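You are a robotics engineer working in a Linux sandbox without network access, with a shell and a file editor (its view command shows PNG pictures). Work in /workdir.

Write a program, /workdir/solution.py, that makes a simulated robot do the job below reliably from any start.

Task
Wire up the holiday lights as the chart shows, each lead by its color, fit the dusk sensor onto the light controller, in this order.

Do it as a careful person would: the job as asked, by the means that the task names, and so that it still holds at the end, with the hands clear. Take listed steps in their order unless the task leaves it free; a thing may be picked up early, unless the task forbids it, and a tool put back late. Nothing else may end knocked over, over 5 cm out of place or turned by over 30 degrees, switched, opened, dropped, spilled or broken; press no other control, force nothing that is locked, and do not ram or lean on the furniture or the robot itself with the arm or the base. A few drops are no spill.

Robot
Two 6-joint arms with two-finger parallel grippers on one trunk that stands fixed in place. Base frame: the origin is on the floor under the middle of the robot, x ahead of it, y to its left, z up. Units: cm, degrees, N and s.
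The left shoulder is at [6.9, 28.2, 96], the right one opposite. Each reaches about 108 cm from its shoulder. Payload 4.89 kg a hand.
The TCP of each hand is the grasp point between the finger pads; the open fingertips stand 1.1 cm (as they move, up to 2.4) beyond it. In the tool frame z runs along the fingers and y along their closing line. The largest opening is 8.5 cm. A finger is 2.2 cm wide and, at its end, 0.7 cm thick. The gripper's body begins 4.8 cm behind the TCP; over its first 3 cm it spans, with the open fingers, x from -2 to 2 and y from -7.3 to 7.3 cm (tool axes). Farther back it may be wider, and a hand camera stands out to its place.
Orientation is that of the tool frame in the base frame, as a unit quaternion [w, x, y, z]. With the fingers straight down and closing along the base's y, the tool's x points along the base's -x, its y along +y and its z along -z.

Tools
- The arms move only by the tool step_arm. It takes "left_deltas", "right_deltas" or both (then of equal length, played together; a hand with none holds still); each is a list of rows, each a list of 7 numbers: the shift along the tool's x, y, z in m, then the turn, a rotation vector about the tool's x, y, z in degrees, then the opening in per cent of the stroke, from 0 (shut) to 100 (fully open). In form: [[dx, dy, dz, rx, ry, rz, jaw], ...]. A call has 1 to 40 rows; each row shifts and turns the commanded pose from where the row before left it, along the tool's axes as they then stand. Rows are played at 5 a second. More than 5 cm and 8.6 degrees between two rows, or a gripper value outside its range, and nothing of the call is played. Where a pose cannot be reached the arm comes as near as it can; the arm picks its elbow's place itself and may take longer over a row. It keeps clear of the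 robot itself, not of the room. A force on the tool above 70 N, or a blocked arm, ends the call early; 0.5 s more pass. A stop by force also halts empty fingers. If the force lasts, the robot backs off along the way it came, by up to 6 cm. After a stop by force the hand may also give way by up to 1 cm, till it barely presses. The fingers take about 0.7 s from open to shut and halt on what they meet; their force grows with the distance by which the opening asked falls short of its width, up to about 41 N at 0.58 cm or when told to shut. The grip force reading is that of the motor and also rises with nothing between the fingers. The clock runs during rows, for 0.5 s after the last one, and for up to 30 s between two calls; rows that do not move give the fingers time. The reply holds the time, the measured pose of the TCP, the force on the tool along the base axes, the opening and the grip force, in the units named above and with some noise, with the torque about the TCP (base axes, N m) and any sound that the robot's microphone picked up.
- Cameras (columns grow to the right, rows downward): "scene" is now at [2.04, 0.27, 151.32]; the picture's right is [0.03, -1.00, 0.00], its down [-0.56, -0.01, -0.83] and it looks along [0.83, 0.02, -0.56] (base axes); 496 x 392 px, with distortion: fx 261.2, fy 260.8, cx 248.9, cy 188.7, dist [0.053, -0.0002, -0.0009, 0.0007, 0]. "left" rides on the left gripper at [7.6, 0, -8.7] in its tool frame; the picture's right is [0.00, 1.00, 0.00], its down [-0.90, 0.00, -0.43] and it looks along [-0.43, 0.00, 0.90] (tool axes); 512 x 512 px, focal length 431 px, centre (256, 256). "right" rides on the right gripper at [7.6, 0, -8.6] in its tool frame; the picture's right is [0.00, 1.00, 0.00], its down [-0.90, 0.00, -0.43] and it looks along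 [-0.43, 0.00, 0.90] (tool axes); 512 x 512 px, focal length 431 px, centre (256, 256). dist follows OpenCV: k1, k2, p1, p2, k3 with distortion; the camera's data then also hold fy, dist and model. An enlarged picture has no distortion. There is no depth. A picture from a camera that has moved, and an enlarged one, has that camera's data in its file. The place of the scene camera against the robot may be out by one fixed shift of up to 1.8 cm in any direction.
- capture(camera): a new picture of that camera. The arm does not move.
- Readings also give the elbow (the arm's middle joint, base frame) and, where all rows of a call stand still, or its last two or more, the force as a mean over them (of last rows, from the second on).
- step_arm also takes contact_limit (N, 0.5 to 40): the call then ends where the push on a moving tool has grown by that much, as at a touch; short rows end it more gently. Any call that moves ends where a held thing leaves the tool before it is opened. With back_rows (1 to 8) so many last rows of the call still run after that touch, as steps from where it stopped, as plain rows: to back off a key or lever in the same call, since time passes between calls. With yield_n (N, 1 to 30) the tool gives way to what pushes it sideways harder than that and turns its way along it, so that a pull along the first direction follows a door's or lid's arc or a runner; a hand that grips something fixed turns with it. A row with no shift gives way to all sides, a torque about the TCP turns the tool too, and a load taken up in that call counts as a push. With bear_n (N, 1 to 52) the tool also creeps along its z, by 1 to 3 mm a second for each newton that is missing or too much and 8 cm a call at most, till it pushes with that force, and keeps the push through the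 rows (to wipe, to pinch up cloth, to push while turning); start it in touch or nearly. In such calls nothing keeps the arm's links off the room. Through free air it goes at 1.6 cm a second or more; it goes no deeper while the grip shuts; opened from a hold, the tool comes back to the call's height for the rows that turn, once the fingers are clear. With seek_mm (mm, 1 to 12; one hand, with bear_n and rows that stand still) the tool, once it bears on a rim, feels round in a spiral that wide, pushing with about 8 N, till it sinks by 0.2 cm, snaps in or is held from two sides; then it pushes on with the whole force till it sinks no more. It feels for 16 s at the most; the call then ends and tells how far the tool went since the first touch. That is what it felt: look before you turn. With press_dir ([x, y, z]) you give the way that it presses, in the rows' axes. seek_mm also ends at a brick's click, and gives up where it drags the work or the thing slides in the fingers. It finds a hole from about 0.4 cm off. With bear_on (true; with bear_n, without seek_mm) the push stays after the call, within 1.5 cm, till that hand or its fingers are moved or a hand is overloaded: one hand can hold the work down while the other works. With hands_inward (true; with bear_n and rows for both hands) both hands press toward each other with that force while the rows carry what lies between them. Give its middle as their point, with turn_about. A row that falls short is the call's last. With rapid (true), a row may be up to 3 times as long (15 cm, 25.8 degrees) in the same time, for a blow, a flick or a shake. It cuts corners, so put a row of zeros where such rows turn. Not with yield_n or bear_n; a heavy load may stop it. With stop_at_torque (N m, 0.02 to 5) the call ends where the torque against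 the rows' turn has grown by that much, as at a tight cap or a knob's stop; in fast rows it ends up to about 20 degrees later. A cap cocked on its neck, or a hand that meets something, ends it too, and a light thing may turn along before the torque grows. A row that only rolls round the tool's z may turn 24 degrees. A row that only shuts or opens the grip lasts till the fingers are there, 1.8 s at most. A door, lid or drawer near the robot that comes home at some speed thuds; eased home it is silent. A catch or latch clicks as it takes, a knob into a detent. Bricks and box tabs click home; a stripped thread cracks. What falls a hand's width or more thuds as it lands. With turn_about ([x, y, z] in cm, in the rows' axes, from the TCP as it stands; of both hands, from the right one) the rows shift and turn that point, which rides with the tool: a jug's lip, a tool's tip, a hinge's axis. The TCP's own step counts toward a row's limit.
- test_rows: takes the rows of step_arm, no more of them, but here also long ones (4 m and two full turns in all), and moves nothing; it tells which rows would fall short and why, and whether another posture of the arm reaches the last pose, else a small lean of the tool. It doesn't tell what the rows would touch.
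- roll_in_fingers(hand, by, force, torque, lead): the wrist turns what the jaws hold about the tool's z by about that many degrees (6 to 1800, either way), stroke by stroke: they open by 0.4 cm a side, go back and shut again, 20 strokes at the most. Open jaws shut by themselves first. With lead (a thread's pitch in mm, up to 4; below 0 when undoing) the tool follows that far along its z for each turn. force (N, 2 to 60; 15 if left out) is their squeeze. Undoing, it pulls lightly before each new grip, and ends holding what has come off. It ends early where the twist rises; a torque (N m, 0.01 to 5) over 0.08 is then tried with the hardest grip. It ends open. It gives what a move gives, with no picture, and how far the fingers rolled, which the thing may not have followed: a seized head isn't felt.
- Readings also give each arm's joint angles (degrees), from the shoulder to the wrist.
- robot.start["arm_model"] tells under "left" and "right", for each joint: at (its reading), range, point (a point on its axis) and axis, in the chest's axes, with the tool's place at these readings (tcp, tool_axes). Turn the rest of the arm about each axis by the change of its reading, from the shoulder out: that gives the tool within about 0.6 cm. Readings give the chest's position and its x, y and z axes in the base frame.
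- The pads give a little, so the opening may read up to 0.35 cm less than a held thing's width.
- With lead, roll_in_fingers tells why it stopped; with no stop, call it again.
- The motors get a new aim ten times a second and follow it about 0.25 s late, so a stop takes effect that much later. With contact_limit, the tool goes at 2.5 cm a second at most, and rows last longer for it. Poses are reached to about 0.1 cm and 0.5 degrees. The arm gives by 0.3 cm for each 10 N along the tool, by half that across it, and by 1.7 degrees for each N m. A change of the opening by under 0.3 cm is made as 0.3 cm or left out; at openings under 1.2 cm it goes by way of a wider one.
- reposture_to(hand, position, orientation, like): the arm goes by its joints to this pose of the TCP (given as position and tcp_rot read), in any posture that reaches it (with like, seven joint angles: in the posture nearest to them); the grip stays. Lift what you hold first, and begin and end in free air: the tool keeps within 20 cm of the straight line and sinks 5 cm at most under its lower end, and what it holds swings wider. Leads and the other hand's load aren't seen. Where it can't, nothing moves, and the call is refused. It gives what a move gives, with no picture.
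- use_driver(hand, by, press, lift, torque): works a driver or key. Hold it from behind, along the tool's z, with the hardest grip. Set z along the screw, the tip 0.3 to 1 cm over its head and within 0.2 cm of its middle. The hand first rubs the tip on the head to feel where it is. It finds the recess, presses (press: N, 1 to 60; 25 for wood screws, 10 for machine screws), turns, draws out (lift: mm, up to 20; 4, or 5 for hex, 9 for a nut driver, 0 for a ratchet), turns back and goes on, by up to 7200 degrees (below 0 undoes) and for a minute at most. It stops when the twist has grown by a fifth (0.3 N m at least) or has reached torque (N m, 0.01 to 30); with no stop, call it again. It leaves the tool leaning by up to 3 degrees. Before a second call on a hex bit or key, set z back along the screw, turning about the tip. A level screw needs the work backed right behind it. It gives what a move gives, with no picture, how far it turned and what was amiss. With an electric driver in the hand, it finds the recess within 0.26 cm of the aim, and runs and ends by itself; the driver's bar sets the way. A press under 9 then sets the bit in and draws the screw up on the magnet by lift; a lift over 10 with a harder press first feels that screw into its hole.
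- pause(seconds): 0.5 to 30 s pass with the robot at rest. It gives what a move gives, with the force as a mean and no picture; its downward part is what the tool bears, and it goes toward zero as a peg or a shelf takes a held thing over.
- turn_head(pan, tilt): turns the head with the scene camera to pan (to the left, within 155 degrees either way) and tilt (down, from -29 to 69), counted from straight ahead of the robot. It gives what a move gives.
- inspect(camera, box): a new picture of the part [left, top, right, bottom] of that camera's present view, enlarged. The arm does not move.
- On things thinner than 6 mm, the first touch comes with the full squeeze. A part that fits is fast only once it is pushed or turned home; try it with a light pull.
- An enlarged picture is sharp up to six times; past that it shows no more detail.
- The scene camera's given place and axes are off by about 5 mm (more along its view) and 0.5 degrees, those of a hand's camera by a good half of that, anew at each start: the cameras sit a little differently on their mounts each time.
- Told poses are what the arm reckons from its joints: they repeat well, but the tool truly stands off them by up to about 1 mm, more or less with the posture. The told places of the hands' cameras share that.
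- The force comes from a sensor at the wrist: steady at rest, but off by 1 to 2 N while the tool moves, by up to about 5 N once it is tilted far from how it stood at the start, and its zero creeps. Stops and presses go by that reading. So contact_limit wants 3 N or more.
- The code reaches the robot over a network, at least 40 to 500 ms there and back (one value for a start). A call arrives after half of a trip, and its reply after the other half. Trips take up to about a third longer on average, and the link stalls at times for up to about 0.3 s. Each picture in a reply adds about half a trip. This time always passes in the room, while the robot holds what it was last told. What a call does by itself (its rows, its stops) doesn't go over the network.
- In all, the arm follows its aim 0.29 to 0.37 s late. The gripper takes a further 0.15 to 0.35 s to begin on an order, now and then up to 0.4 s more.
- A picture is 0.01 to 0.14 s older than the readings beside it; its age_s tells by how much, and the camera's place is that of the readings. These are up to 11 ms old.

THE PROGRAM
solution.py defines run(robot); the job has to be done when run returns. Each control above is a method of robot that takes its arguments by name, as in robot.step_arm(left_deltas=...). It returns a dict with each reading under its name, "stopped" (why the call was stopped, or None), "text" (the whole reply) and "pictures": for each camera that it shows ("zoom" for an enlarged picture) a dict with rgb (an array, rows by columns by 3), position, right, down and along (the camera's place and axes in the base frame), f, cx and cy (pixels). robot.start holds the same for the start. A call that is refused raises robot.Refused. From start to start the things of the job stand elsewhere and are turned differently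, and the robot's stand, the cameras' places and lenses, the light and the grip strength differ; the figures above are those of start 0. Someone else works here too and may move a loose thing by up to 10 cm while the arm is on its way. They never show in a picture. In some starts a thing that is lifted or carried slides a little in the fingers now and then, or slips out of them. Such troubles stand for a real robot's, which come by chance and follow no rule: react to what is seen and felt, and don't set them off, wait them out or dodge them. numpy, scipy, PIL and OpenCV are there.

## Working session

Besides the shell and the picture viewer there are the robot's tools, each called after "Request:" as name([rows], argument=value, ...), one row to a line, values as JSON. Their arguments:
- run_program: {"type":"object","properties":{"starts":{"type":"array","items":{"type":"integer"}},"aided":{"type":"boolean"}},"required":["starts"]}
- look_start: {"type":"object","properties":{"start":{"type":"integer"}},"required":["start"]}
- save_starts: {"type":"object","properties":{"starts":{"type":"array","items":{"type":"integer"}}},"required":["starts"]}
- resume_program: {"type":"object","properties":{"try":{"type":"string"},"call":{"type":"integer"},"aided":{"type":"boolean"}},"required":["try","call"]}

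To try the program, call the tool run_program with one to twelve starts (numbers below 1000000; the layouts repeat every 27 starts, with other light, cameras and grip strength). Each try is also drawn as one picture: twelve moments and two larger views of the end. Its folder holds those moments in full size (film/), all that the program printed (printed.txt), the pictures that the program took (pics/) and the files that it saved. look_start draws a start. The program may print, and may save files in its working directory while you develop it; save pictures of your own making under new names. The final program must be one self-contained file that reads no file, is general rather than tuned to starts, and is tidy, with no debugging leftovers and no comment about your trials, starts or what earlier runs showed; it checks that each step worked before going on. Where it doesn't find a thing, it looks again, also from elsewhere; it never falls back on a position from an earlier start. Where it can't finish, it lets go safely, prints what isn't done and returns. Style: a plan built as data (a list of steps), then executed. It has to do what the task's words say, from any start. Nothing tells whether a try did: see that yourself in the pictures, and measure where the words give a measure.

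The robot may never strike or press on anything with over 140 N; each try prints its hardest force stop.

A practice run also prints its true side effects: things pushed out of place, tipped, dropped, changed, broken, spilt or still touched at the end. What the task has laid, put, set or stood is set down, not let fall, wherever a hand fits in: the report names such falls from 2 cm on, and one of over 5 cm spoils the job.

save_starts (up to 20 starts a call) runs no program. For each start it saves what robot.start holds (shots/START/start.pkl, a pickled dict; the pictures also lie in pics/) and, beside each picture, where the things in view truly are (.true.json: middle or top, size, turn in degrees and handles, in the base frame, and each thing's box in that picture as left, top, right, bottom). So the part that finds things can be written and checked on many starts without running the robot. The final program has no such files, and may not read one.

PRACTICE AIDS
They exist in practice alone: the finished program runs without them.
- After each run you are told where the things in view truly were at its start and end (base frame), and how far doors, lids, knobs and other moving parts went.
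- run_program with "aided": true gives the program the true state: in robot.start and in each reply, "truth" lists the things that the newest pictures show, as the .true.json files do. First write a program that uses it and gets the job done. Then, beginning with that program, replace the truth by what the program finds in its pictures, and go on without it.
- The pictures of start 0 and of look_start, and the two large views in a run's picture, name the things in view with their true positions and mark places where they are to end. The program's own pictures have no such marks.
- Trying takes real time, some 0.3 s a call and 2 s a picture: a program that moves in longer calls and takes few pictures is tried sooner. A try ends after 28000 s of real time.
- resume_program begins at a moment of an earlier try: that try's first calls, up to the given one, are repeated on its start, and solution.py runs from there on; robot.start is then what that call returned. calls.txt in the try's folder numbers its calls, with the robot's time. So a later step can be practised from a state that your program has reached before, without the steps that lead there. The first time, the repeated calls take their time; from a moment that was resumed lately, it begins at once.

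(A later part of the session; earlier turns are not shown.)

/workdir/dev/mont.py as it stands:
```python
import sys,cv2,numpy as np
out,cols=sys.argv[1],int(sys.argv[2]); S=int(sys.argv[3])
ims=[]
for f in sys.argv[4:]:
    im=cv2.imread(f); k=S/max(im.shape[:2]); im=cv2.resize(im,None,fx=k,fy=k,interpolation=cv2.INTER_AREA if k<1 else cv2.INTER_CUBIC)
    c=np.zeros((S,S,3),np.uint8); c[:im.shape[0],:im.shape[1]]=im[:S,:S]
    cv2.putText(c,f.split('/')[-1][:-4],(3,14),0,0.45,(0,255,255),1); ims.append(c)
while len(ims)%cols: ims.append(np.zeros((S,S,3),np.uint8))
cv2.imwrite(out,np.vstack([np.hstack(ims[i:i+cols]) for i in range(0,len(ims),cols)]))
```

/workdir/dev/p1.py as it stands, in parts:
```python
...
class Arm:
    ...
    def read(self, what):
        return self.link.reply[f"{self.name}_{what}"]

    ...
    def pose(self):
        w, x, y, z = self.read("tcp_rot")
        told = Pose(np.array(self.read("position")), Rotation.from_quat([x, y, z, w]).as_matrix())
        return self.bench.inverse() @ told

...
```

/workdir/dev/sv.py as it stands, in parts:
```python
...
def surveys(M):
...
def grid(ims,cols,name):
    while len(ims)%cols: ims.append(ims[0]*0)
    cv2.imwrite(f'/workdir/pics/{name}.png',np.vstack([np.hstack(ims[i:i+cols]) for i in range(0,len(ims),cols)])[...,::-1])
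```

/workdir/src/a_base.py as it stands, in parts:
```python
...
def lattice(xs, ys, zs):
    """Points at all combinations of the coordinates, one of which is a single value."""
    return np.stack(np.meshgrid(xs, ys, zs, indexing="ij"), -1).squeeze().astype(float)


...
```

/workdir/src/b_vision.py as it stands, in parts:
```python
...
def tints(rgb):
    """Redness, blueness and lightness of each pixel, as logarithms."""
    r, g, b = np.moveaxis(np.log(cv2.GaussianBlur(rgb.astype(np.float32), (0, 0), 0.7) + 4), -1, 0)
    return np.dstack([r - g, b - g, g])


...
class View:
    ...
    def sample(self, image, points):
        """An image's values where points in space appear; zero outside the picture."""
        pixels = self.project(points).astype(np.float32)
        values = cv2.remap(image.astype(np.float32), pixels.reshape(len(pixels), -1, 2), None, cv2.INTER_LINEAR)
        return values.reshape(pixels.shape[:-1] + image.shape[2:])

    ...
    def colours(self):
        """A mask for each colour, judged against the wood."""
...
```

```bash
cd /workdir && cat dev/p1.py && cat dev/e4.py && cat dev/sv.py
```

```text
import itertools
from dataclasses import dataclass

import cv2
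import numpy as np
from scipy.optimize import least_squares
from scipy.spatial.transform import Rotation

X, Y, Z = np.eye(3)
STROKE = 8.5
CAMERA_PLACE = np.array([7.6, 0.0, -8.7])
CAMERA_AXIS = np.array([-0.43, 0.0, 0.903])
SOCKET_HEIGHT = 3.8
OUTPUTS = np.array([[0.0, y, SOCKET_HEIGHT] for y in (6.0, 0.0, -6.0)])


class Setback(Exception):
    """An attempt came to nothing; the step may be tried afresh."""


def unit(v):
    return v / np.linalg.norm(v, axis=-1, keepdims=True)


def turn(axis, degrees):
    return Rotation.from_rotvec(np.radians(degrees) * np.asarray(axis, float)).as_matrix()


def attitude(heading=0.0, pitch=0.0, lean=0.0):
    """Tool axes: fingers down, pitched forward, leant to the left, then turned to a heading."""
    return turn(Z, heading) @ turn(X, lean) @ turn(Y, -pitch) @ np.diag([-1.0, 1.0, -1.0])


@dataclass
class Pose:
    p: np.ndarray
    R: np.ndarray

    def __matmul__(self, other):
        return Pose(self.place(other.p), self.R @ other.R)

    def place(self, points):
        return np.asarray(points) @ self.R.T + self.p

    def inverse(self):
        return Pose(-self.R.T @ self.p, self.R.T)

    def shifted(self, by):
        return Pose(self.p + by, self.R)


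def looking_at(point, distance, axes):
    """The tool pose that has a point in the middle of the hand camera's picture."""
    return Pose(np.asarray(point, float) - axes @ (CAMERA_PLACE + distance * CAMERA_AXIS), axes)


@dataclass
class View:
    rgb: np.ndarray
    pose: Pose
    f: float
    centre: np.ndarray

    def project(self, points):
        local = self.pose.inverse().place(points)
        return self.centre + self.f * local[..., :2] / np.maximum(local[..., 2:], 1e-3)

    def rays(self, pixels):
        flat = (np.asarray(pixels, float) - self.centre) / self.f
        return unit(np.concatenate([flat, np.ones_like(flat[..., :1])], -1)) @ self.pose.R.T

    def on_plane(self, pixels, normal, level):
        rays = self.rays(pixels)
        return self.pose.p + rays * ((level - self.pose.p @ normal) / (rays @ normal))[..., None]

    def scale(self, point):
        """Pixels to the centimetre at a point."""
        return self.f / self.pose.inverse().place(point)[..., 2]

    def sample(self, image, points):
        """The image's values at a grid of points in space; zero outside the picture."""
        return cv2.remap(image, self.project(points).astype(np.float32), None, cv2.INTER_LINEAR)


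class Link:
    """The robot with its newest readings."""

    def __init__(self, robot):
        self.robot = robot
        self.reply = robot.start

    def call(self, tool, **arguments):
        reply = getattr(self.robot, tool)(**arguments)
        self.reply = {**self.reply, **reply}
        return reply


class Arm:
    def __init__(self, link, name):
        self.link = link
        self.name = name
        self.side = 1 if name == "left" else -1
        self.bench = Pose(np.zeros(3), np.eye(3))
        self.mount = Pose(np.zeros(3), np.eye(3))
        self.opening = STROKE

    def read(self, what):
        return self.link.reply[f"{self.name}_{what}"]

    @property
    def pose(self):
        w, x, y, z = self.read("tcp_rot")
        told = Pose(np.array(self.read("position")), Rotation.from_quat([x, y, z, w]).as_matrix())
        return self.bench.inverse() @ told

    def row(self, shift=(0, 0, 0), twist=(0, 0, 0)):
        return [float(v) for v in (*np.divide(shift, 100), *twist, 100 * self.opening / STROKE)]

    def go(self, *poses, stride=4.0, rest=1, **options):
        rows, here = [], self.pose
        for there in poses:
            shift = there.p - here.p
            twist = Rotation.from_matrix(here.R.T @ there.R).as_rotvec(degrees=True)
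            count = int(max(np.linalg.norm(shift) / stride, np.linalg.norm(twist) / 8.0)) + 1
            for k in range(count):
                axes = here.R @ turn(twist, k / count)
                rows.append(self.row(axes.T @ shift / count, twist / count))
            here = there
        rows += [self.row()] * rest
        for first in range(0, len(rows), 40):
            reply = self.link.call("step_arm", **{f"{self.name}_deltas": rows[first:first + 40]}, **options)
            if reply["stopped"]:
                return reply["stopped"]
        return None

    def view(self, picture):
        told = Pose(picture["position"], np.column_stack([picture[k] for k in ("right", "down", "along")]))
        return View(picture["rgb"], self.bench.inverse() @ told @ self.mount, picture["f"],
                    np.array([picture["cx"], picture["cy"]]) - 0.5)

    def look(self):
        return self.view(self.link.call("capture", camera=self.name)["pictures"][self.name])


def disc(size):
    size = int(size) // 2 * 2 + 1
    return cv2.getStructuringElement(cv2.MORPH_ELLIPSE, (size, size))


def find_holes(view):
    """Small dark spots with a light, colourless rim all round: (pixel, width in pixels) of each."""
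    blue = cv2.GaussianBlur(view.rgb[..., 2].astype(np.float32), (0, 0), 0.6)
    holes = []
    for share in (0.55, 0.7):
        light = cv2.morphologyEx(blue, cv2.MORPH_CLOSE, disc(21))
        count, labels, stats, _ = cv2.connectedComponentsWithStats((blue < share * light).astype(np.uint8), connectivity=4)
        for k in range(1, count):
            left, top, width, height, area = stats[k]
            if not (6 <= area <= 350 and area > 0.5 * width * height and max(width, height) < 3 * min(width, height)):
                continue
            if min(left, top) < 4 or left + width + 4 > blue.shape[1] or top + height + 4 > blue.shape[0]:
                continue
            window = np.s_[top - 4:top + height + 4, left - 4:left + width + 4]
            spot = (labels[window] == k).astype(np.uint8)
            grown = cv2.dilate(spot, disc(3)) > 0
            rim = blue[window][(cv2.dilate(spot, disc(5)) > 0) & ~grown]
            level = np.median(rim)
            if level < 70 or rim.min() < 0.55 * level or blue[window][grown].min() > 0.55 * level:
                continue
            weight = np.clip(0.85 * level - blue[window], 0, None) * grown
            rows, columns = np.mgrid[window]
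            pixel = np.array([(weight * columns).sum(), (weight * rows).sum()]) / weight.sum()
            if all(np.linalg.norm(pixel - other) > 3 for other, _ in holes):
                holes.append((pixel, max(width, height)))
    return holes


def find_outputs(view):
    """The controller's three sockets: their pixels, from the left, and their middle in space."""
    grey = view.rgb.mean(2).astype(np.float32)
    best = None
    for trio in itertools.combinations(find_holes(view), 3):
        pixels = np.array(sorted((pixel for pixel, _ in trio), key=lambda pixel: -pixel[0]))
        a, b, c = view.rays(pixels)
        (ka, kc), *_ = np.linalg.lstsq(np.column_stack([a, c]), 2 * b, rcond=None)
        span = ka * a - kc * c
        distance = np.linalg.norm(OUTPUTS[0] - OUTPUTS[2]) / np.linalg.norm(span)
        bend = distance * np.linalg.norm((ka * a + kc * c) / 2 - b)
        slope = abs(unit(span)[2])
        if bend > 0.1 or slope > 0.1 or unit(span)[1] < 0.8:
            continue
        middle = view.pose.p + distance * b
        widths = np.array([width for _, width in trio]) / view.scale(middle)
        beside = middle + np.outer(OUTPUTS[:, 1] - 1.6, unit(span))
        rings = middle + np.outer(OUTPUTS[:, 1] - 0.52, unit(span))
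        dark, light = view.sample(grey, np.array([beside, rings]))
        if 0.35 < widths.min() and widths.max() < 1.05 and (dark < 0.7 * light).all():
            if best is None or bend + slope < best[0]:
                best = bend + slope, pixels, middle
    return best and best[1:]


def calibrate(arm, sightings):
    """Fit the camera's seat on the hand, and the bench's place, to sightings of the outputs."""
    def unpack(v):
        return Pose(v[:3], turn(v[3:6], 1.0)), Pose(v[6:9], turn(Z, v[9]))

    def misfit(v):
        mount, bench = unpack(v)
        errors = [View(None, view.pose @ mount, view.f, view.centre).project(bench.place(OUTPUTS)) - pixels
                  for view, pixels, _ in sightings]
        return np.concatenate([np.ravel(errors), v[:6]])

    fit = least_squares(misfit, np.r_[np.zeros(6), sightings[-1][2] - OUTPUTS[1], 0.0], loss="soft_l1")
    arm.mount, arm.bench = unpack(fit.x)
    print(len(sightings), fit.x[6:].round(2).tolist(), end=" ")
import pickle
def run(robot):
    link=Link(robot); arms=[Arm(link,'left'),Arm(link,'right')]; data={}
    def shot(arm,name):
        v=arm.look(); data[arm.name+'_'+name]=(link.reply['pictures'][arm.name],link.reply.get('truth')); return v
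    arms[1].go(Pose(np.array([50.,-50,106]),attitude(0,10)))
    mid=None
    for arm in arms:
        s=arm.side; sight=[]
        if mid is None:
            for y in (5,-15):
                arm.go(Pose(np.array([62.,y,97]),attitude(0,30)))
                v=shot(arm,f'find{y}'); f=find_outputs(v)
                if f: mid=f[1]; sight.append((v,*f)); break

            if mid is None: break
        for i,(d,hd,p,l) in enumerate([(22,12,15,0),(20,-15,45,0),(22,-45,12,0),(26,-5,25,-25)]):
            arm.go(looking_at(mid,d,attitude(s*hd,p,s*l)),rest=2)
            v=shot(arm,f'cal{i}'); f=find_outputs(v)
            if f: mid=f[1]; sight.append((v,*f))
        calibrate(arm,sight)
        data[arm.name]=[(q.p,q.R) for q in (arm.mount,arm.bench)]
        if s>0:
            arm.go(looking_at([25,0,20],55,attitude(0,55)));shot(arm,'chart')
        for y in ((12,38) if s>0 else (-12,-38)):
            arm.go(looking_at([-9,y,0],39,attitude(0,10)));shot(arm,f'over{y}')
        if s<0:
            arm.go(looking_at([9,-22,0],47,attitude(0,0)));shot(arm,'back')
            print([(t['name'],t['centre'],t['size'],t['yaw']) for t in link.reply['truth'] if t['name'] in('dusk sensor','wiring chart')],link.reply['right_joint angles'])
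        else: arm.go(arm.bench.inverse()@Pose(np.array([50.,50,106]),attitude(0,10)))
    pickle.dump(data,open('survey.pkl','wb'))
import pickle,glob,sys,numpy as np,cv2
np.set_printoptions(precision=2,suppress=True,linewidth=160)
def surveys(M):
    for f in sorted(glob.glob('/workdir/runs/*/survey.pkl')):
        d=pickle.load(open(f,'rb')); out={}
        for k,v in d.items():
            if '_' not in k: continue
            mount,bench=[M.Pose(*q) for q in d[k.split('_')[0]]]; p=v[0]
            told=M.Pose(p['position'],np.column_stack([p[q] for q in('right','down','along')]))
            w=M.View(p['rgb'],bench.inverse()@told@mount,p['f'],np.array([p['cx'],p['cy']])-.5)
            w.truth=[dict(t,c=bench.inverse().place(np.array(t['centre']))) for t in v[1]]; w.bench=bench; out[k]=w
        yield f.split('/')[-2].split('start')[1],out
def grid(ims,cols,name):
    while len(ims)%cols: ims.append(ims[0]*0)
    cv2.imwrite(f'/workdir/pics/{name}.png',np.vstack([np.hstack(ims[i:i+cols]) for i in range(0,len(ims),cols)])[...,::-1])
```

View /workdir/start0/pics/000_scene.png

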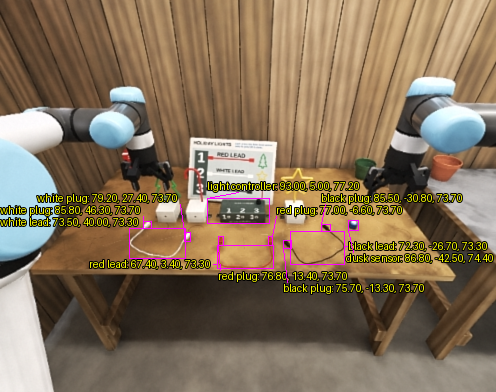

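```bash
cd /workdir && ls pics | head -50; cat > /tmp/t2.py <<'E'
import sys; sys.path.insert(0,'/workdir/dev')
from sv import *
import types; M=types.ModuleType('M'); sys.modules['M']=M; exec(open('src/a_base.py').read()+open('src/b_vision.py').read(),M.__dict__)
from M import *
ims=[]
for s,d in surveys(M):
    im=d['left_chart'].rgb[::-1,::-1].copy(); cv2.putText(im,s,(10,30),0,1,(255,0,0),2); ims.append(cv2.resize(im,(384,384)))
grid(ims,5,'a')
E
python /tmp/t2.py; cat dev/e5.py; cat dev/e2.py
```

```text
a.png
b.png
m0.png
m1.png
m2.png
import pickle
def run(robot):
    link=Link(robot); L,R=Arm(link,'left'),Arm(link,'right'); out=[]
    R.opening=3.5
    for hd,op,d,z in ((15,5,38,3),(105,5,38,3),(-75,5,38,3),(-160,5,38,3)):
        R.opening=op
        R.go(Pose(np.array([60.,-10,95]),attitude(hd,0)),rest=3)
        L.go(looking_at([60-(6 if d>40 else 2),-10,95+z+3],d,attitude(-75,64.5)),rest=3)
        out.append((L.link.call('capture',camera='left')['pictures']['left'],R.pose.p,R.pose.R))
    pickle.dump(out,open('hand.pkl','wb'))
def tr(b):
    for t in b.last.get('truth',{}).get('things',[]) if isinstance(b.last.get('truth'),dict) else b.last.get('truth',[]):
        if 'plug' in t['name']: print('    ',t['name'],t['centre'],t['yaw'],t['tilt'],t['foot_top_z'])
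def lookat(b,h,P,dist,yaw,pitch,roll=0):
    R=tool(yaw,pitch)@Rot.from_euler('x',roll,degrees=True).as_matrix()
    cam=np.array(P)-dist*(R@np.array([-0.43,0,0.903]))
    b.move(h,cam-R@np.array([7.6,0,-8.7]),R,still=2)
def run(robot):
    b=B(robot)
    b.move('right',[55,-45,105])
    for i,(d,y,p,r) in enumerate([(28,0,20,0),(22,30,15,0),(22,-30,15,0),(22,0,40,0),(22,0,10,0),(22,0,25,20),(22,0,25,-20)]):
        lookat(b,'left',[88,5,77],d,y,p,r); b.cap('left',f'cal{i}')
    lookat(b,'left',[88,18,77],28,0,20); b.cap('left','cal7')
    lookat(b,'left',[88,30,77],22,0,20); b.cap('left','cal8')
    R=tool(-19,15); ax=np.array([np.cos(np.radians(-19)),np.sin(np.radians(-19)),0])
    g=np.array([79.2,27.4,73.7])-0.3*ax
    tcp=g-R@np.array([0,0,2.1])
    b.move('left',tcp+[0,0,8],R,jaw=45,still=3)
    b.move('left',tcp+[0,0,1],R,still=1)
    b.move('left',tcp,R,step=0.3,contact_limit=5)
    b.cap('left','g0')
    b.move('left',jaw=0,still=4)
    b.cap('left','g1'); tr(b)
    b.move('left',tcp+[0,0,6],step=1.5)
    b.cap('left','g2'); tr(b)
    b.zoom('left',[176,260,336,420],'g2z')
    b.zoom('scene',[110,170,380,300],'s0'); tr(b)
    b.move('left',[80,15,82],tool(0,15),step=1.5)
    b.zoom('scene',[110,170,380,300],'s1'); tr(b)
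    b.move('left',[82,5,79.2],tool(0,15),step=1.5)
    b.zoom('scene',[110,170,380,300],'s2'); tr(b)
    b.zoom('left',[156,260,356,460],'g3z'); tr(b)
    b.move('right',[78,-22,88],tool(70,30))
    b.cap('right','side0'); tr(b)
    b.move('left',[78,5,95],tool(0,15),step=1.5)
    b.move('right',[78,-22,95],tool(70,45))
    b.cap('right','side1'); tr(b)
    b.move('left',[78,5,112],tool(0,15),step=1.5)
    b.move('right',[78,-25,100],tool(70,60))
    b.cap('right','side2'); tr(b)
    b.move('left',[82,5,79.2],tool(0,15),step=1.5)
    b.move('right',[78,-22,88],tool(70,30))
    b.cap('right','side3'); tr(b)
```

View /workdir/pics/a.png

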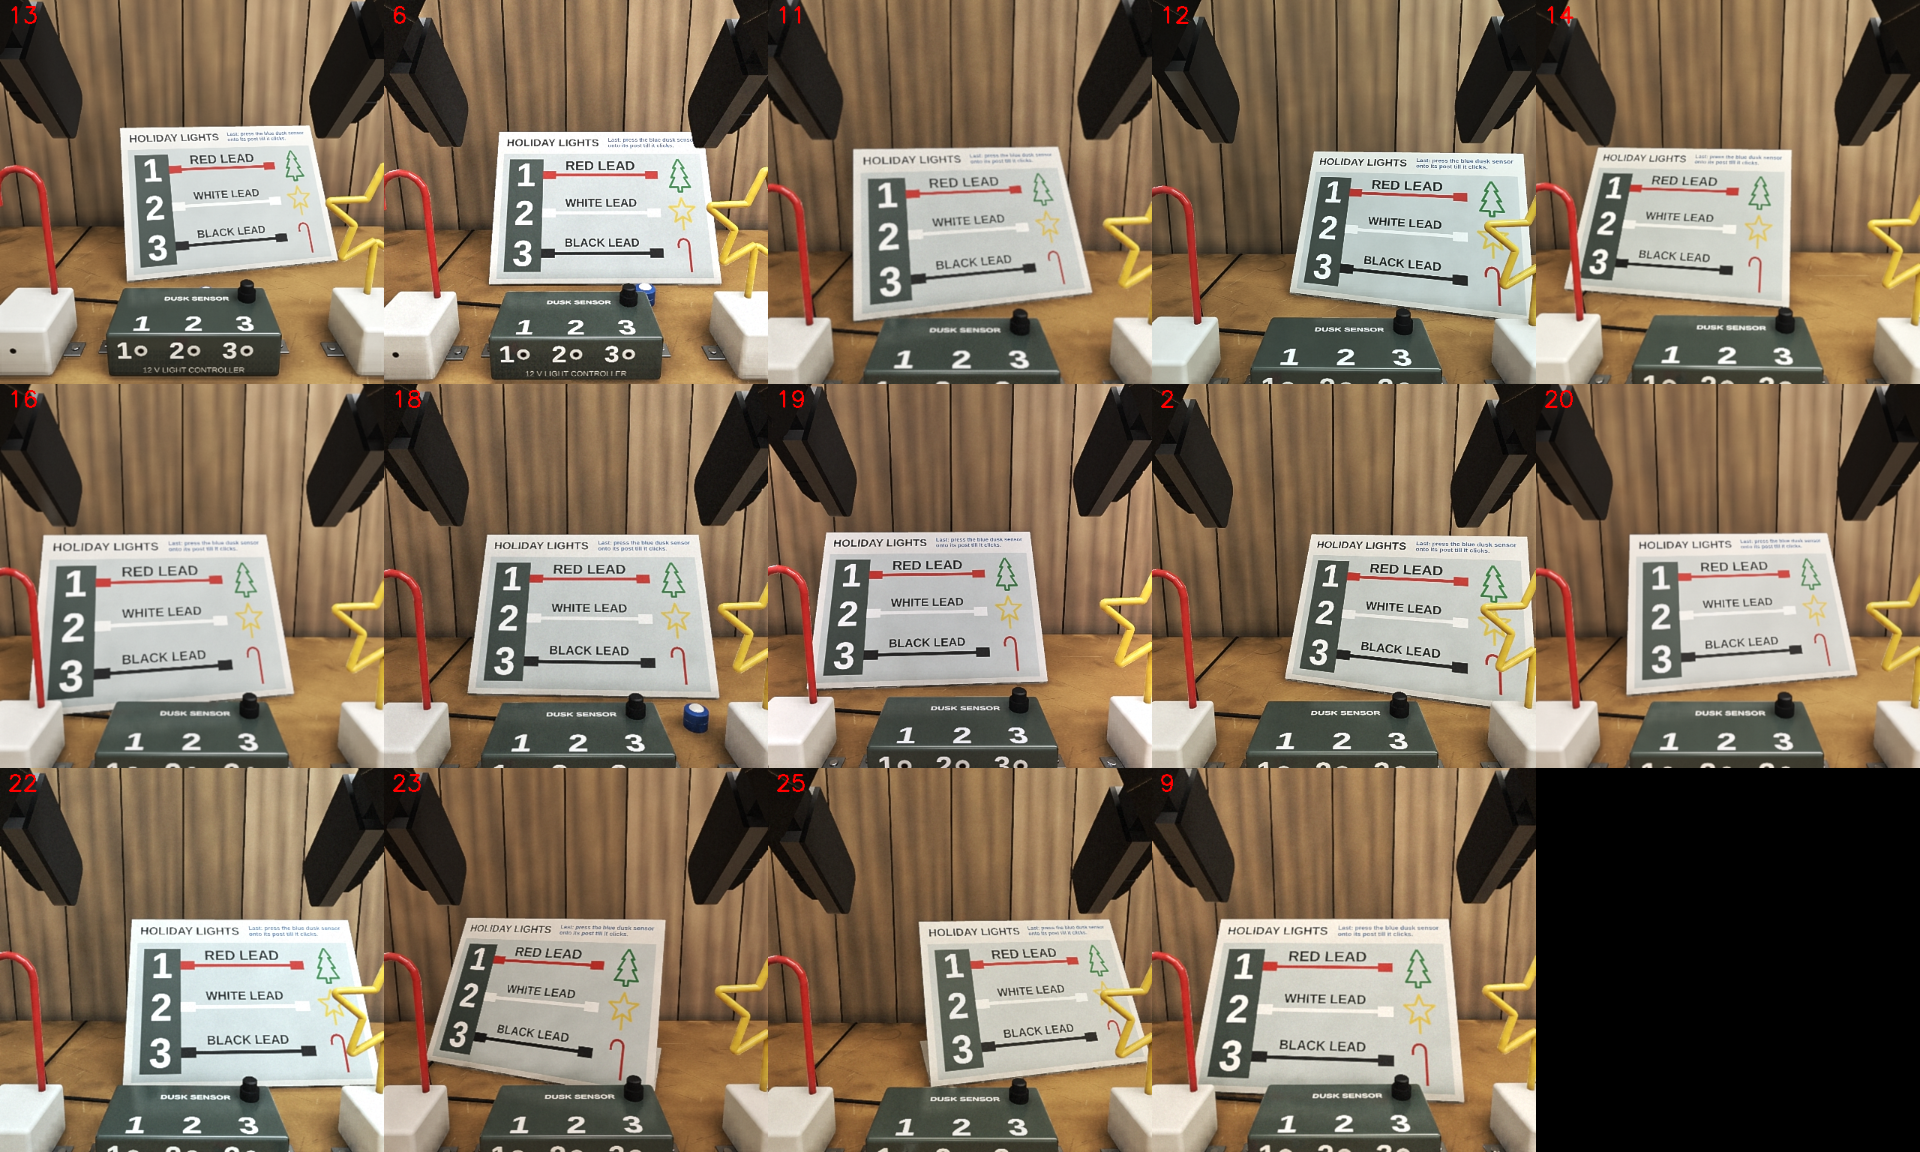

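```bash
cd /workdir && cat > /tmp/t2.py <<'E'
import sys; sys.path.insert(0,'/workdir/dev')
from sv import *
import types; M=types.ModuleType('M'); sys.modules['M']=M; exec(open('src/a_base.py').read()+open('src/b_vision.py').read(),M.__dict__)
from M import *
ms=[]
for s,d in surveys(M):
    if s not in('11','22','23','16'): continue
    wood={h:np.median(d[k].sample(tints(d[k].rgb),lattice(np.arange(-18,-2),d[k].pose.p[1]+np.arange(-12,12),0)),(0,1)) for h,k in(('left','left_over12'),('right','right_over-12'))}
    k='right_over-12' if s in('11','22') else 'left_over12'
    v=d[k]; v.wood=wood[k.split('_')[0]]; im=v.rgb//2
    for n,c in dict(red=(255,0,0),white=(255,255,255),black=(0,255,255),blue=(0,0,255),green=(0,255,0),yellow=(255,255,0)).items(): im[v.colours[n]]=c
    ms+=[v.rgb[::-1,::-1][100:,20:-20],im[::-1,::-1][100:,20:-20]]
grid(ms,4,'b')
E
python /tmp/t2.py; ls runs/005_start0 runs/006_start0
```

```text
runs/005_start0:
cal0.pkl
cal0.png
cal1.pkl
cal1.png
cal2.pkl
cal2.png
cal3.pkl
cal3.png
cal4.pkl
cal4.png
cal5.pkl
cal5.png
cal6.pkl
cal6.png
cal7.pkl
cal7.png
cal8.pkl
cal8.png
calls.txt
film
film.png
g0.pkl
g0.png
g1.pkl
g1.png
g2.pkl
g2.png
g2z.pkl
g2z.png
g3z.pkl
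g3z.png
pics
printed.txt
s0.pkl
s0.png
s1.pkl
s1.png
s2.pkl
s2.png
side0.pkl
side0.png
side1.pkl
side1.png
side2.pkl
side2.png
side3.pkl
side3.png
solution.py

runs/006_start0:
calls.txt
film
film.png
i0.pkl
i0.png
i1.pkl
i1.png
i2.pkl
i2.png
o1.pkl
o1.png
o2.pkl
o2.png
pics
printed.txt
s1.pkl
s1.png
s2.pkl
s2.png
solution.py
```

View /workdir/pics/b.png

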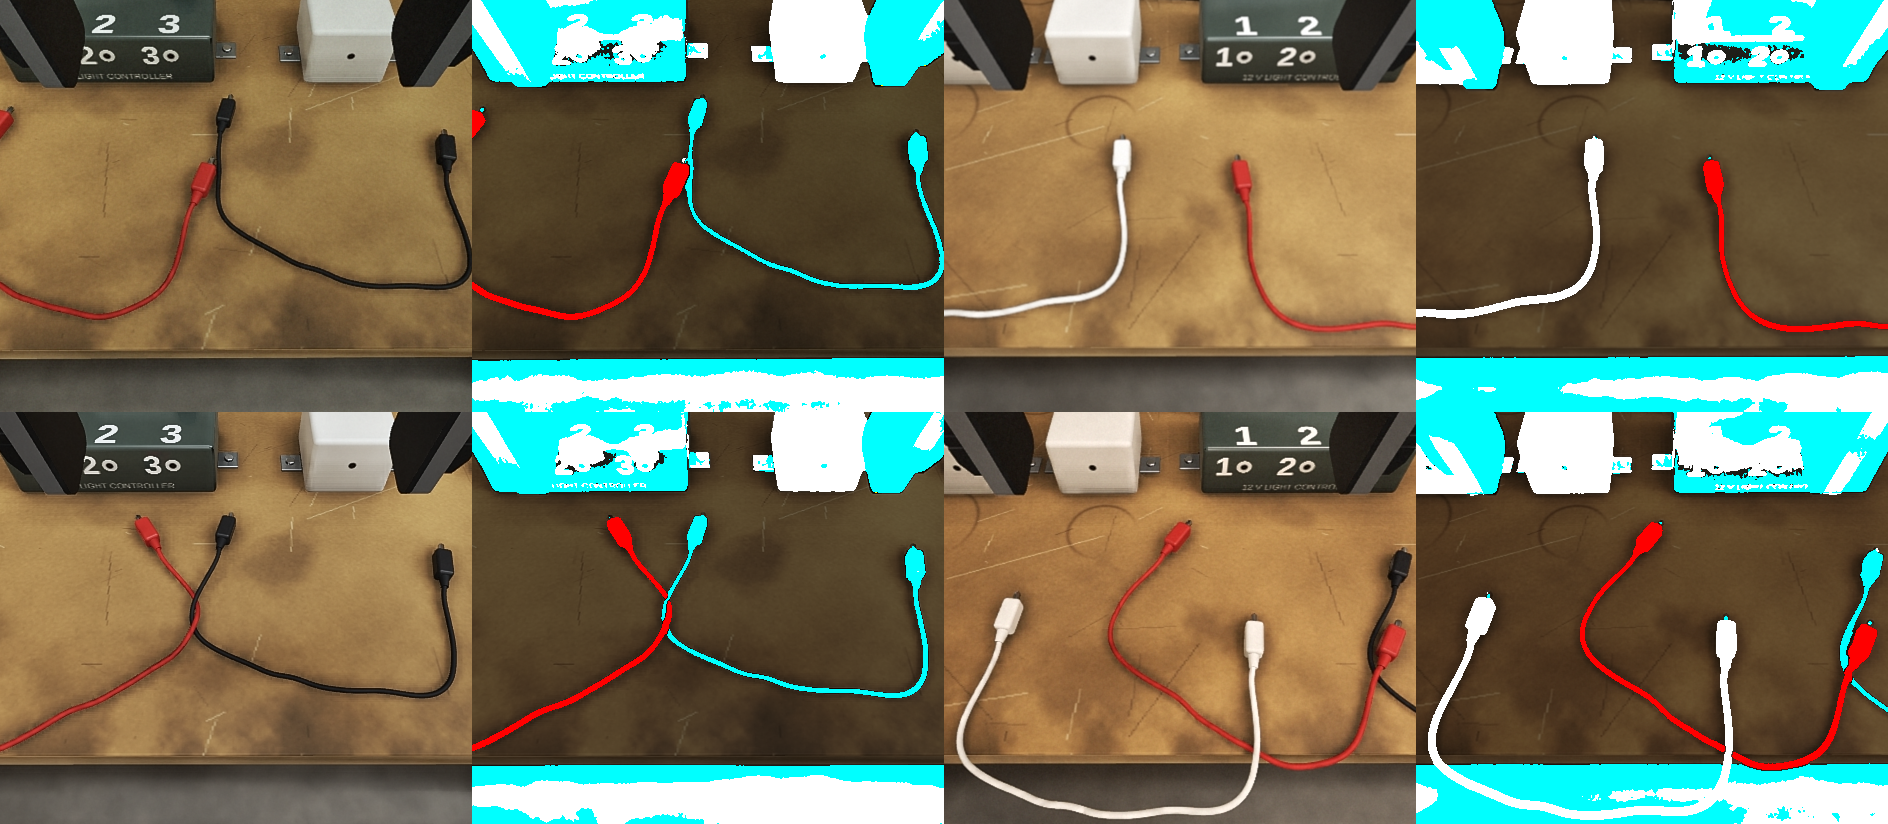

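```bash
cd /workdir && python dev/mont.py pics/a.png 4 450 runs/005_start0/{g0,g2,g2z,g3z}.png runs/006_start0/{i0,i1,i2,o1}.png; cat dev/e3.py
```

```text
def run(robot):
    b=B(robot); h='left'
    b.move('right',[55,-45,105])
    grab(b,h,[79.2,27.4,73.7],-19)
    tcp,R=gpose([88-2.4,4.86+0.15,76.92],0)
    b.move(h,tcp-[2,0,-1],R,step=1.5,still=2)
    b.move(h,tcp-[.4,0,0],R,step=1,still=3); b.zoom(h,[176,280,336,440],'i0'); tr(b)
    for d in (0,.2,.4,.6,.8,1.0,1.2,1.4):
        b.move(h,tcp+[d,0,0],still=3); extra(b)
        if abs(b.last['left_ft_force'][0])>25: break
    b.zoom(h,[176,280,336,440],'i1'); tr(b)
    for d in (1.0,.8,.6,.4,.2,-.4):
        if tcp[0]+d<b.cmd[h][0][0]: b.move(h,tcp+[d,0,0],still=3); extra(b)
    b.move(h,tcp+[-.3,-0.15,0.25],still=3)
    b.move(h,still=2,bear_n=30,seek_mm=5,press_dir=[float(x) for x in R.T@[1,0,0]]); extra(b); print([k for k in b.last])
    b.zoom(h,[176,280,336,440],'i2'); tr(b)
    b.move(h,jaw=42,still=4)
    b.move(h,b.cmd[h][0]+[-2,0,9])
    over(b,h,75,22,'o1')
    t=near(b,'white plug',[80,36]); grab(b,h,t['centre'],t['yaw']+90)
    b.move(h,[76,25,86],tool(0,15),step=2)
    b.move(h,[74,-8,86],tool(0,15),step=2)
    put(b,h,[76,-18,73.7],0)
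    over(b,h,75,-3,'o2')
    t=near(b,'red plug',[77,13]); grab(b,h,t['centre'],t['yaw']+90)
    b.move(h,[78,58,79],tool(30,15),step=1.5)
    b.zoom('scene',[150,190,350,290],'s1'); tr(b)
    b.move(h,[84,38.7,79],tool(0,15),step=1.5)
    b.zoom('scene',[150,190,350,290],'s2'); tr(b)
```

View /workdir/pics/a.png

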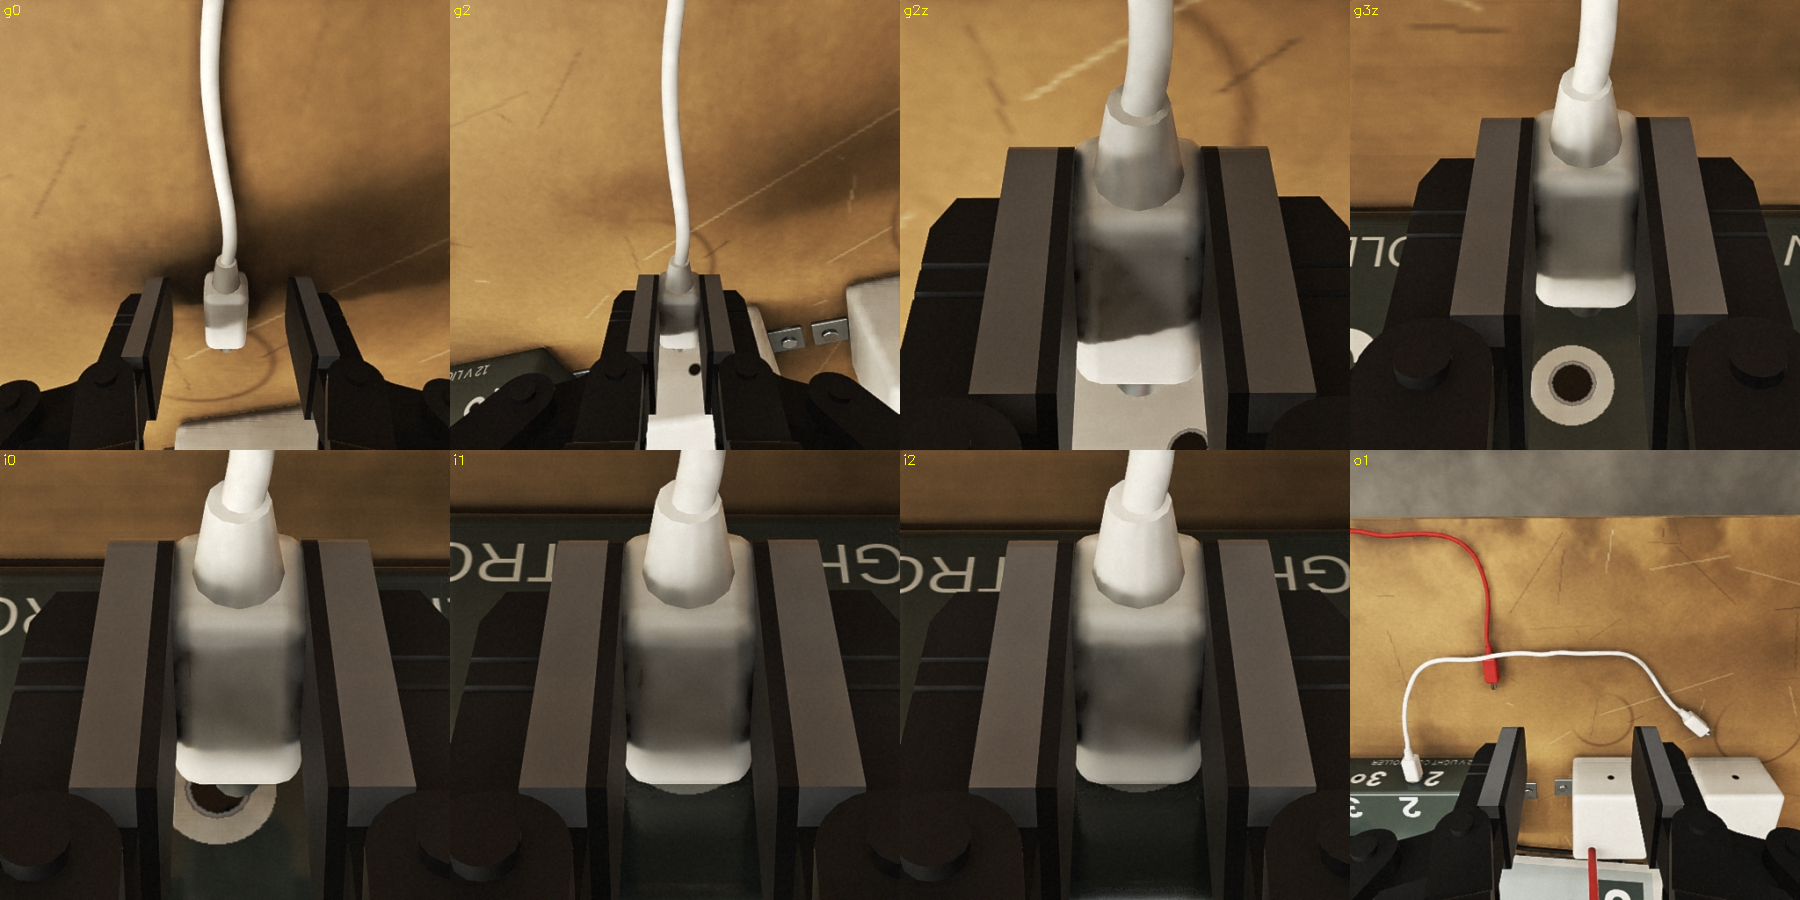

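```bash
cd /workdir && cut -c1-230 runs/006_start0/printed.txt | sed -n 1,60p; python - <<'E'
import pickle,numpy as np
np.set_printoptions(precision=2,suppress=True,linewidth=160)
for s in (0,5,11,20):
    d=pickle.load(open(f'/workdir/shots/{s}/start.pkl','rb'))
    print(d['chest position'],np.array(d['chest axes'])[0],d['left_position'],d['right_position'])
print([k for k in d]); print(d['arm_model']['left'])
E
```

```text
right to [ 55. -45. 105.] got [55.0, -44.95, 104.98] [0.001, 0.0, 1.0, -0.001] F [0.1, -0.1, -0.1] w 8.53 0.1 stop None t 1.7 []
left to [78.43 27.67 84.63] got [78.43, 27.7, 84.66] [0.126, 0.164, 0.978, -0.019] F [0.1, -0.2, 0.0] w 3.56 0.0 stop None t 4.6 []
left to [78.43 27.67 76.63] got [78.42, 27.7, 76.65] [0.126, 0.164, 0.978, -0.019] F [0.3, -0.3, 0.3] w 3.56 0.0 stop None t 6.3 []
left to [78.43 27.67 75.63] got [78.42, 27.71, 75.66] [0.126, 0.164, 0.978, -0.019] F [0.1, 0.4, 0.6] w 3.56 0.2 stop None t 8.0 []
left to [78.42 27.71 75.66] got [78.41, 27.69, 75.73] [0.126, 0.164, 0.978, -0.019] F [0.3, -0.4, 2.4] w 1.4 40.5 stop None t 10.5 []
left to [78.43 27.67 80.63] got [78.41, 27.7, 80.64] [0.126, 0.164, 0.978, -0.019] F [0.6, 0.0, -1.4] w 1.4 40.9 stop None t 12.3 []
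left to [82.78  5.01 79.85] got [82.77, 5.05, 80.0] [0.135, 0.002, 0.991, -0.003] F [-0.1, 0.7, -0.4] w 1.4 40.7 stop None t 16.8 []
left to [84.38  5.01 78.85] got [84.3, 5.12, 78.95] [0.135, 0.002, 0.991, -0.003] F [0.1, 0.3, -0.7] w 1.4 40.7 stop None t 18.7 []
     red plug [76.8, 13.4, 73.7] -89.0 90
     red plug [77.0, -6.6, 73.7] -89.0 90
     white plug [83.4, 36.0, 73.7] -35.0 90
     white plug [85.2, 5.2, 77.0] -90.0 91
     black plug [75.7, -13.3, 73.7] -61.0 90
     black plug [85.5, -30.8, 73.7] -60.0 90
left to [84.78  5.01 78.85] got [84.77, 5.04, 78.91] [0.135, 0.002, 0.991, -0.003] F [-1.2, 0.2, -0.7] w 1.4 41.3 stop None t 20.8 []
      | left_mean force: [-0.8, 0.13, -0.66] | left_moment: [-0.07, 0.03, -0.04]
left to [84.98  5.01 78.85] got [84.86, 4.99, 78.87] [0.133, 0.002, 0.991, -0.003] F [-4.6, -0.8, -1.3] w 1.4 40.7 stop None t 22.5 []
      | left_mean force: [-4.55, -0.74, -1.06] | left_moment: [-0.02, 0.06, -0.04]
left to [85.18  5.01 78.85] got [84.97, 4.92, 78.85] [0.13, 0.003, 0.991, -0.004] F [-6.9, -2.0, -2.8] w 1.4 40.8 stop None t 24.2 []
      | left_mean force: [-7.53, -1.89, -2.7] | left_moment: [-0.11, 0.2, -0.1]
left to [85.38  5.01 78.85] got [85.14, 4.9, 78.82] [0.13, 0.003, 0.991, -0.004] F [-6.6, -1.6, -2.5] w 1.4 40.6 stop None t 25.9 []
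      | left_mean force: [-6.52, -1.68, -2.88] | left_moment: [-0.11, 0.2, -0.1]
left to [85.58  5.01 78.85] got [85.24, 4.91, 78.82] [0.131, 0.004, 0.991, -0.005] F [-9.0, -2.5, -2.1] w 1.4 41.0 stop None t 27.7 []
      | left_mean force: [-8.82, -2.62, -2.14] | left_moment: [-0.13, 0.17, -0.13]
left to [85.78  5.01 78.85] got [85.46, 4.9, 78.81] [0.131, 0.003, 0.991, -0.004] F [-9.2, -1.3, -1.9] w 1.4 40.8 stop None t 29.4 []
      | left_mean force: [-9.23, -1.27, -2.13] | left_moment: [-0.06, 0.13, -0.07]
left to [85.98  5.01 78.85] got [85.64, 4.88, 78.8] [0.131, 0.004, 0.991, -0.004] F [-9.0, -2.8, -1.9] w 1.4 41.1 stop None t 31.1 []
      | left_mean force: [-9.01, -2.75, -1.81] | left_moment: [-0.09, 0.17, -0.11] | heard: snap
left to [86.18  5.01 78.85] got [85.68, 4.87, 78.82] [0.128, 0.0, 0.992, -0.004] F [-15.2, -1.9, -0.6] w 1.4 40.6 stop None t 32.8 []
      | left_mean force: [-14.88, -1.64, -0.59] | left_moment: [-0.08, 0.17, -0.05]
     red plug [76.8, 13.4, 73.7] -89.0 90
     red plug [77.0, -6.6, 73.7] -89.0 90
     white plug [83.4, 35.0, 73.7] -40.0 90
     white plug [86.6, 5.0, 76.8] -90.0 90
     black plug [75.7, -13.3, 73.7] -61.0 90
     black plug [85.5, -30.8, 73.7] -60.0 90
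left to [85.78  5.01 78.85] got [85.67, 4.87, 78.81] [0.13, 0.001, 0.992, -0.005] F [-2.2, -3.7, -3.1] w 1.4 40.4 stop None t 35.0 []
      | left_mean force: [-2.22, -3.66, -2.93] | left_moment: [-0.11, 0.16, -0.09]
left to [85.58  5.01 78.85] got [85.65, 4.88, 78.79] [0.133, 0.001, 0.991, -0.006] F [3.7, -4.6, -4.0] w 1.4 41.1 stop None t 36.7 []
      | left_mean force: [3.73, -4.43, -4.09] | left_moment: [-0.12, 0.04, -0.13]
left to [85.38  5.01 78.85] got [85.59, 4.89, 78.79] [0.135, 0.002, 0.991, -0.006] F [9.0, -5.3, -4.7] w 1.4 40.9 stop None t 38.5 []
      | left_mean force: [8.83, -5.41, -4.76] | left_moment: [-0.16, -0.03, -0.2]
left to [85.18  5.01 78.85] got [85.41, 4.91, 78.8] [0.134, 0.002, 0.991, -0.006] F [9.5, -4.9, -6.0] w 1.4 40.8 stop None t 40.2 []
      | left_mean force: [9.32, -5.29, -6.07] | left_moment: [-0.23, 0.1, -0.22]
left to [84.98  5.01 78.85] got [85.18, 4.93, 78.81] [0.133, 0.002, 0.991, -0.006] F [7.8, -5.2, -6.4] w 1.4 40.9 stop None t 42.0 []
      | left_mean force: [8.14, -5.16, -6.19] | left_moment: [-0.11, 0.14, -0.19]
left to [84.38  5.01 78.85] got [84.35, 5.1, 78.93] [0.133, 0.0, 0.991, -0.003] F [0.9, -0.5, -0.6] w 1.4 40.5 stop None t 43.7 []
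      | left_mean force: [0.84, -0.43, -0.67] | left_moment: [0.06, 0.11, 0.0] | heard: pop
left to [84.48  4.86 79.1 ] got [84.48, 4.89, 79.2] [0.133, 0.0, 0.991, -0.003] F [0.3, 0.0, -0.7] w 1.4 40.4 stop None t 45.4 []
left to [84.48  4.86 79.1 ] got [85.8, 4.88, 79.05] [0.092, 0.001, 0.996, -0.001] F [-5.7, 1.3, 1.7] w 1.4 40.7 stop stopped in row 3 (left hand): it sank and bears again, or is held from two sides; the commanded pose is now the m
      | left_mean force: [-9.52, 0.72, -0.14] | left_moment: [0.08, -0.02, 0.0] | the left tool went since the first touch: [1.06, -0.01, -0.17] | heard: snap | stopped in row 3 (left hand): it sank and bears again, or is held fro
['stopped', 'text', 'time_s', 'left_position', 'left_tcp_rot', 'left_ft_force', 'left_mean force', 'left_moment', 'left_grip_width', 'left_grip_force', 'left_joint angles', 'left_elbow', 'right_position', 'right_tcp_rot', 'right_f
     red plug [76.8, 13.4, 73.7] -89.0 90
     red plug [77.0, -6.6, 73.7] -89.0 90
     white plug [83.4, 34.6, 73.7] -42.0 90
     white plug [86.5, 5.0, 76.9] -90.0 86
     black plug [75.7, -13.3, 73.7] -61.0 90
     black plug [85.5, -30.8, 73.7] -60.0 90
left to [85.8   4.88 79.05] got [85.79, 4.88, 79.04] [0.092, 0.001, 0.996, -0.001] F [-0.3, -0.4, -0.3] w 3.56 0.0 stop None t 54.3 []
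left to [83.8   4.88 88.05] got [83.83, 4.86, 87.95] [0.092, 0.001, 0.996, -0.001] F [0.5, 0.0, -0.6] w 3.56 0.1 stop None t 55.9 []
[0.0, -0.02, 95.99] [ 1. -0.  0.] [69.66, 32.55, 104.29] [59.95, -36.36, 108.34]
[-0.0, -0.0, 96.0] [1. 0. 0.] [55.83, 24.23, 105.5] [58.38, -35.04, 101.84]
[0.01, -0.01, 96.01] [ 1. -0.  0.] [54.9, 11.47, 109.05] [51.53, -21.99, 109.17]
[0.0, -0.01, 96.02] [ 1. -0.  0.] [60.5, 19.13, 103.59] [69.49, -26.68, 104.05]
['stopped', 'text', 'time_s', 'left_position', 'left_tcp_rot', 'left_ft_force', 'left_moment', 'left_grip_width', 'left_grip_force', 'left_joint angles', 'left_elbow', 'right_position', 'right_tcp_rot', 'right_ft_force', 'right_moment', 'right_grip_width', 'right_grip_force', 'right_joint angles', 'right_elbow', 'chest position', 'chest axes', 'head pan, tilt', 'pictures', 'arm_model']
{'at': [9.64, 13.01, 0.0, 91.21, 104.23, 90.0, 9.63], 'range': [[-170.0, 170.0], [-95.0, 112.0], [0.0, 0.0], [2.0, 164.0], [-66.0, 273.0], [-170.0, 170.0], [-175.0, 175.0]], 'point': [[6.0, 42.0, 0.0], [3.69, 28.39, 0.0], [3.69, 28.39, 0.0], [15.32, 39.71, 41.41], [52.78, 33.34, 31.78], [50.65, 20.82, 31.78], [60.51, 19.14, 21.78]], 'axis': [[0.0, 0.0, -1.0], [0.1675, 0.9859, 0.0], [0.0, 0.0, 0.0], [0.1675, 0.9859, 0.0], [-0.1675, -0.9859, 0.0], [0.9859, -0.1675, 0.0002], [-0.0002, 0.0001, 1.0]], 'slides': [False, False, False, False, False, False, False], 'tcp': [60.51, 19.14, 7.58], 'tool_axes': [[-1.0, 0.0003, -0.0002], [0.0003, 1.0, -0.0001], [0.0002, -0.0001, -1.0]]}
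```

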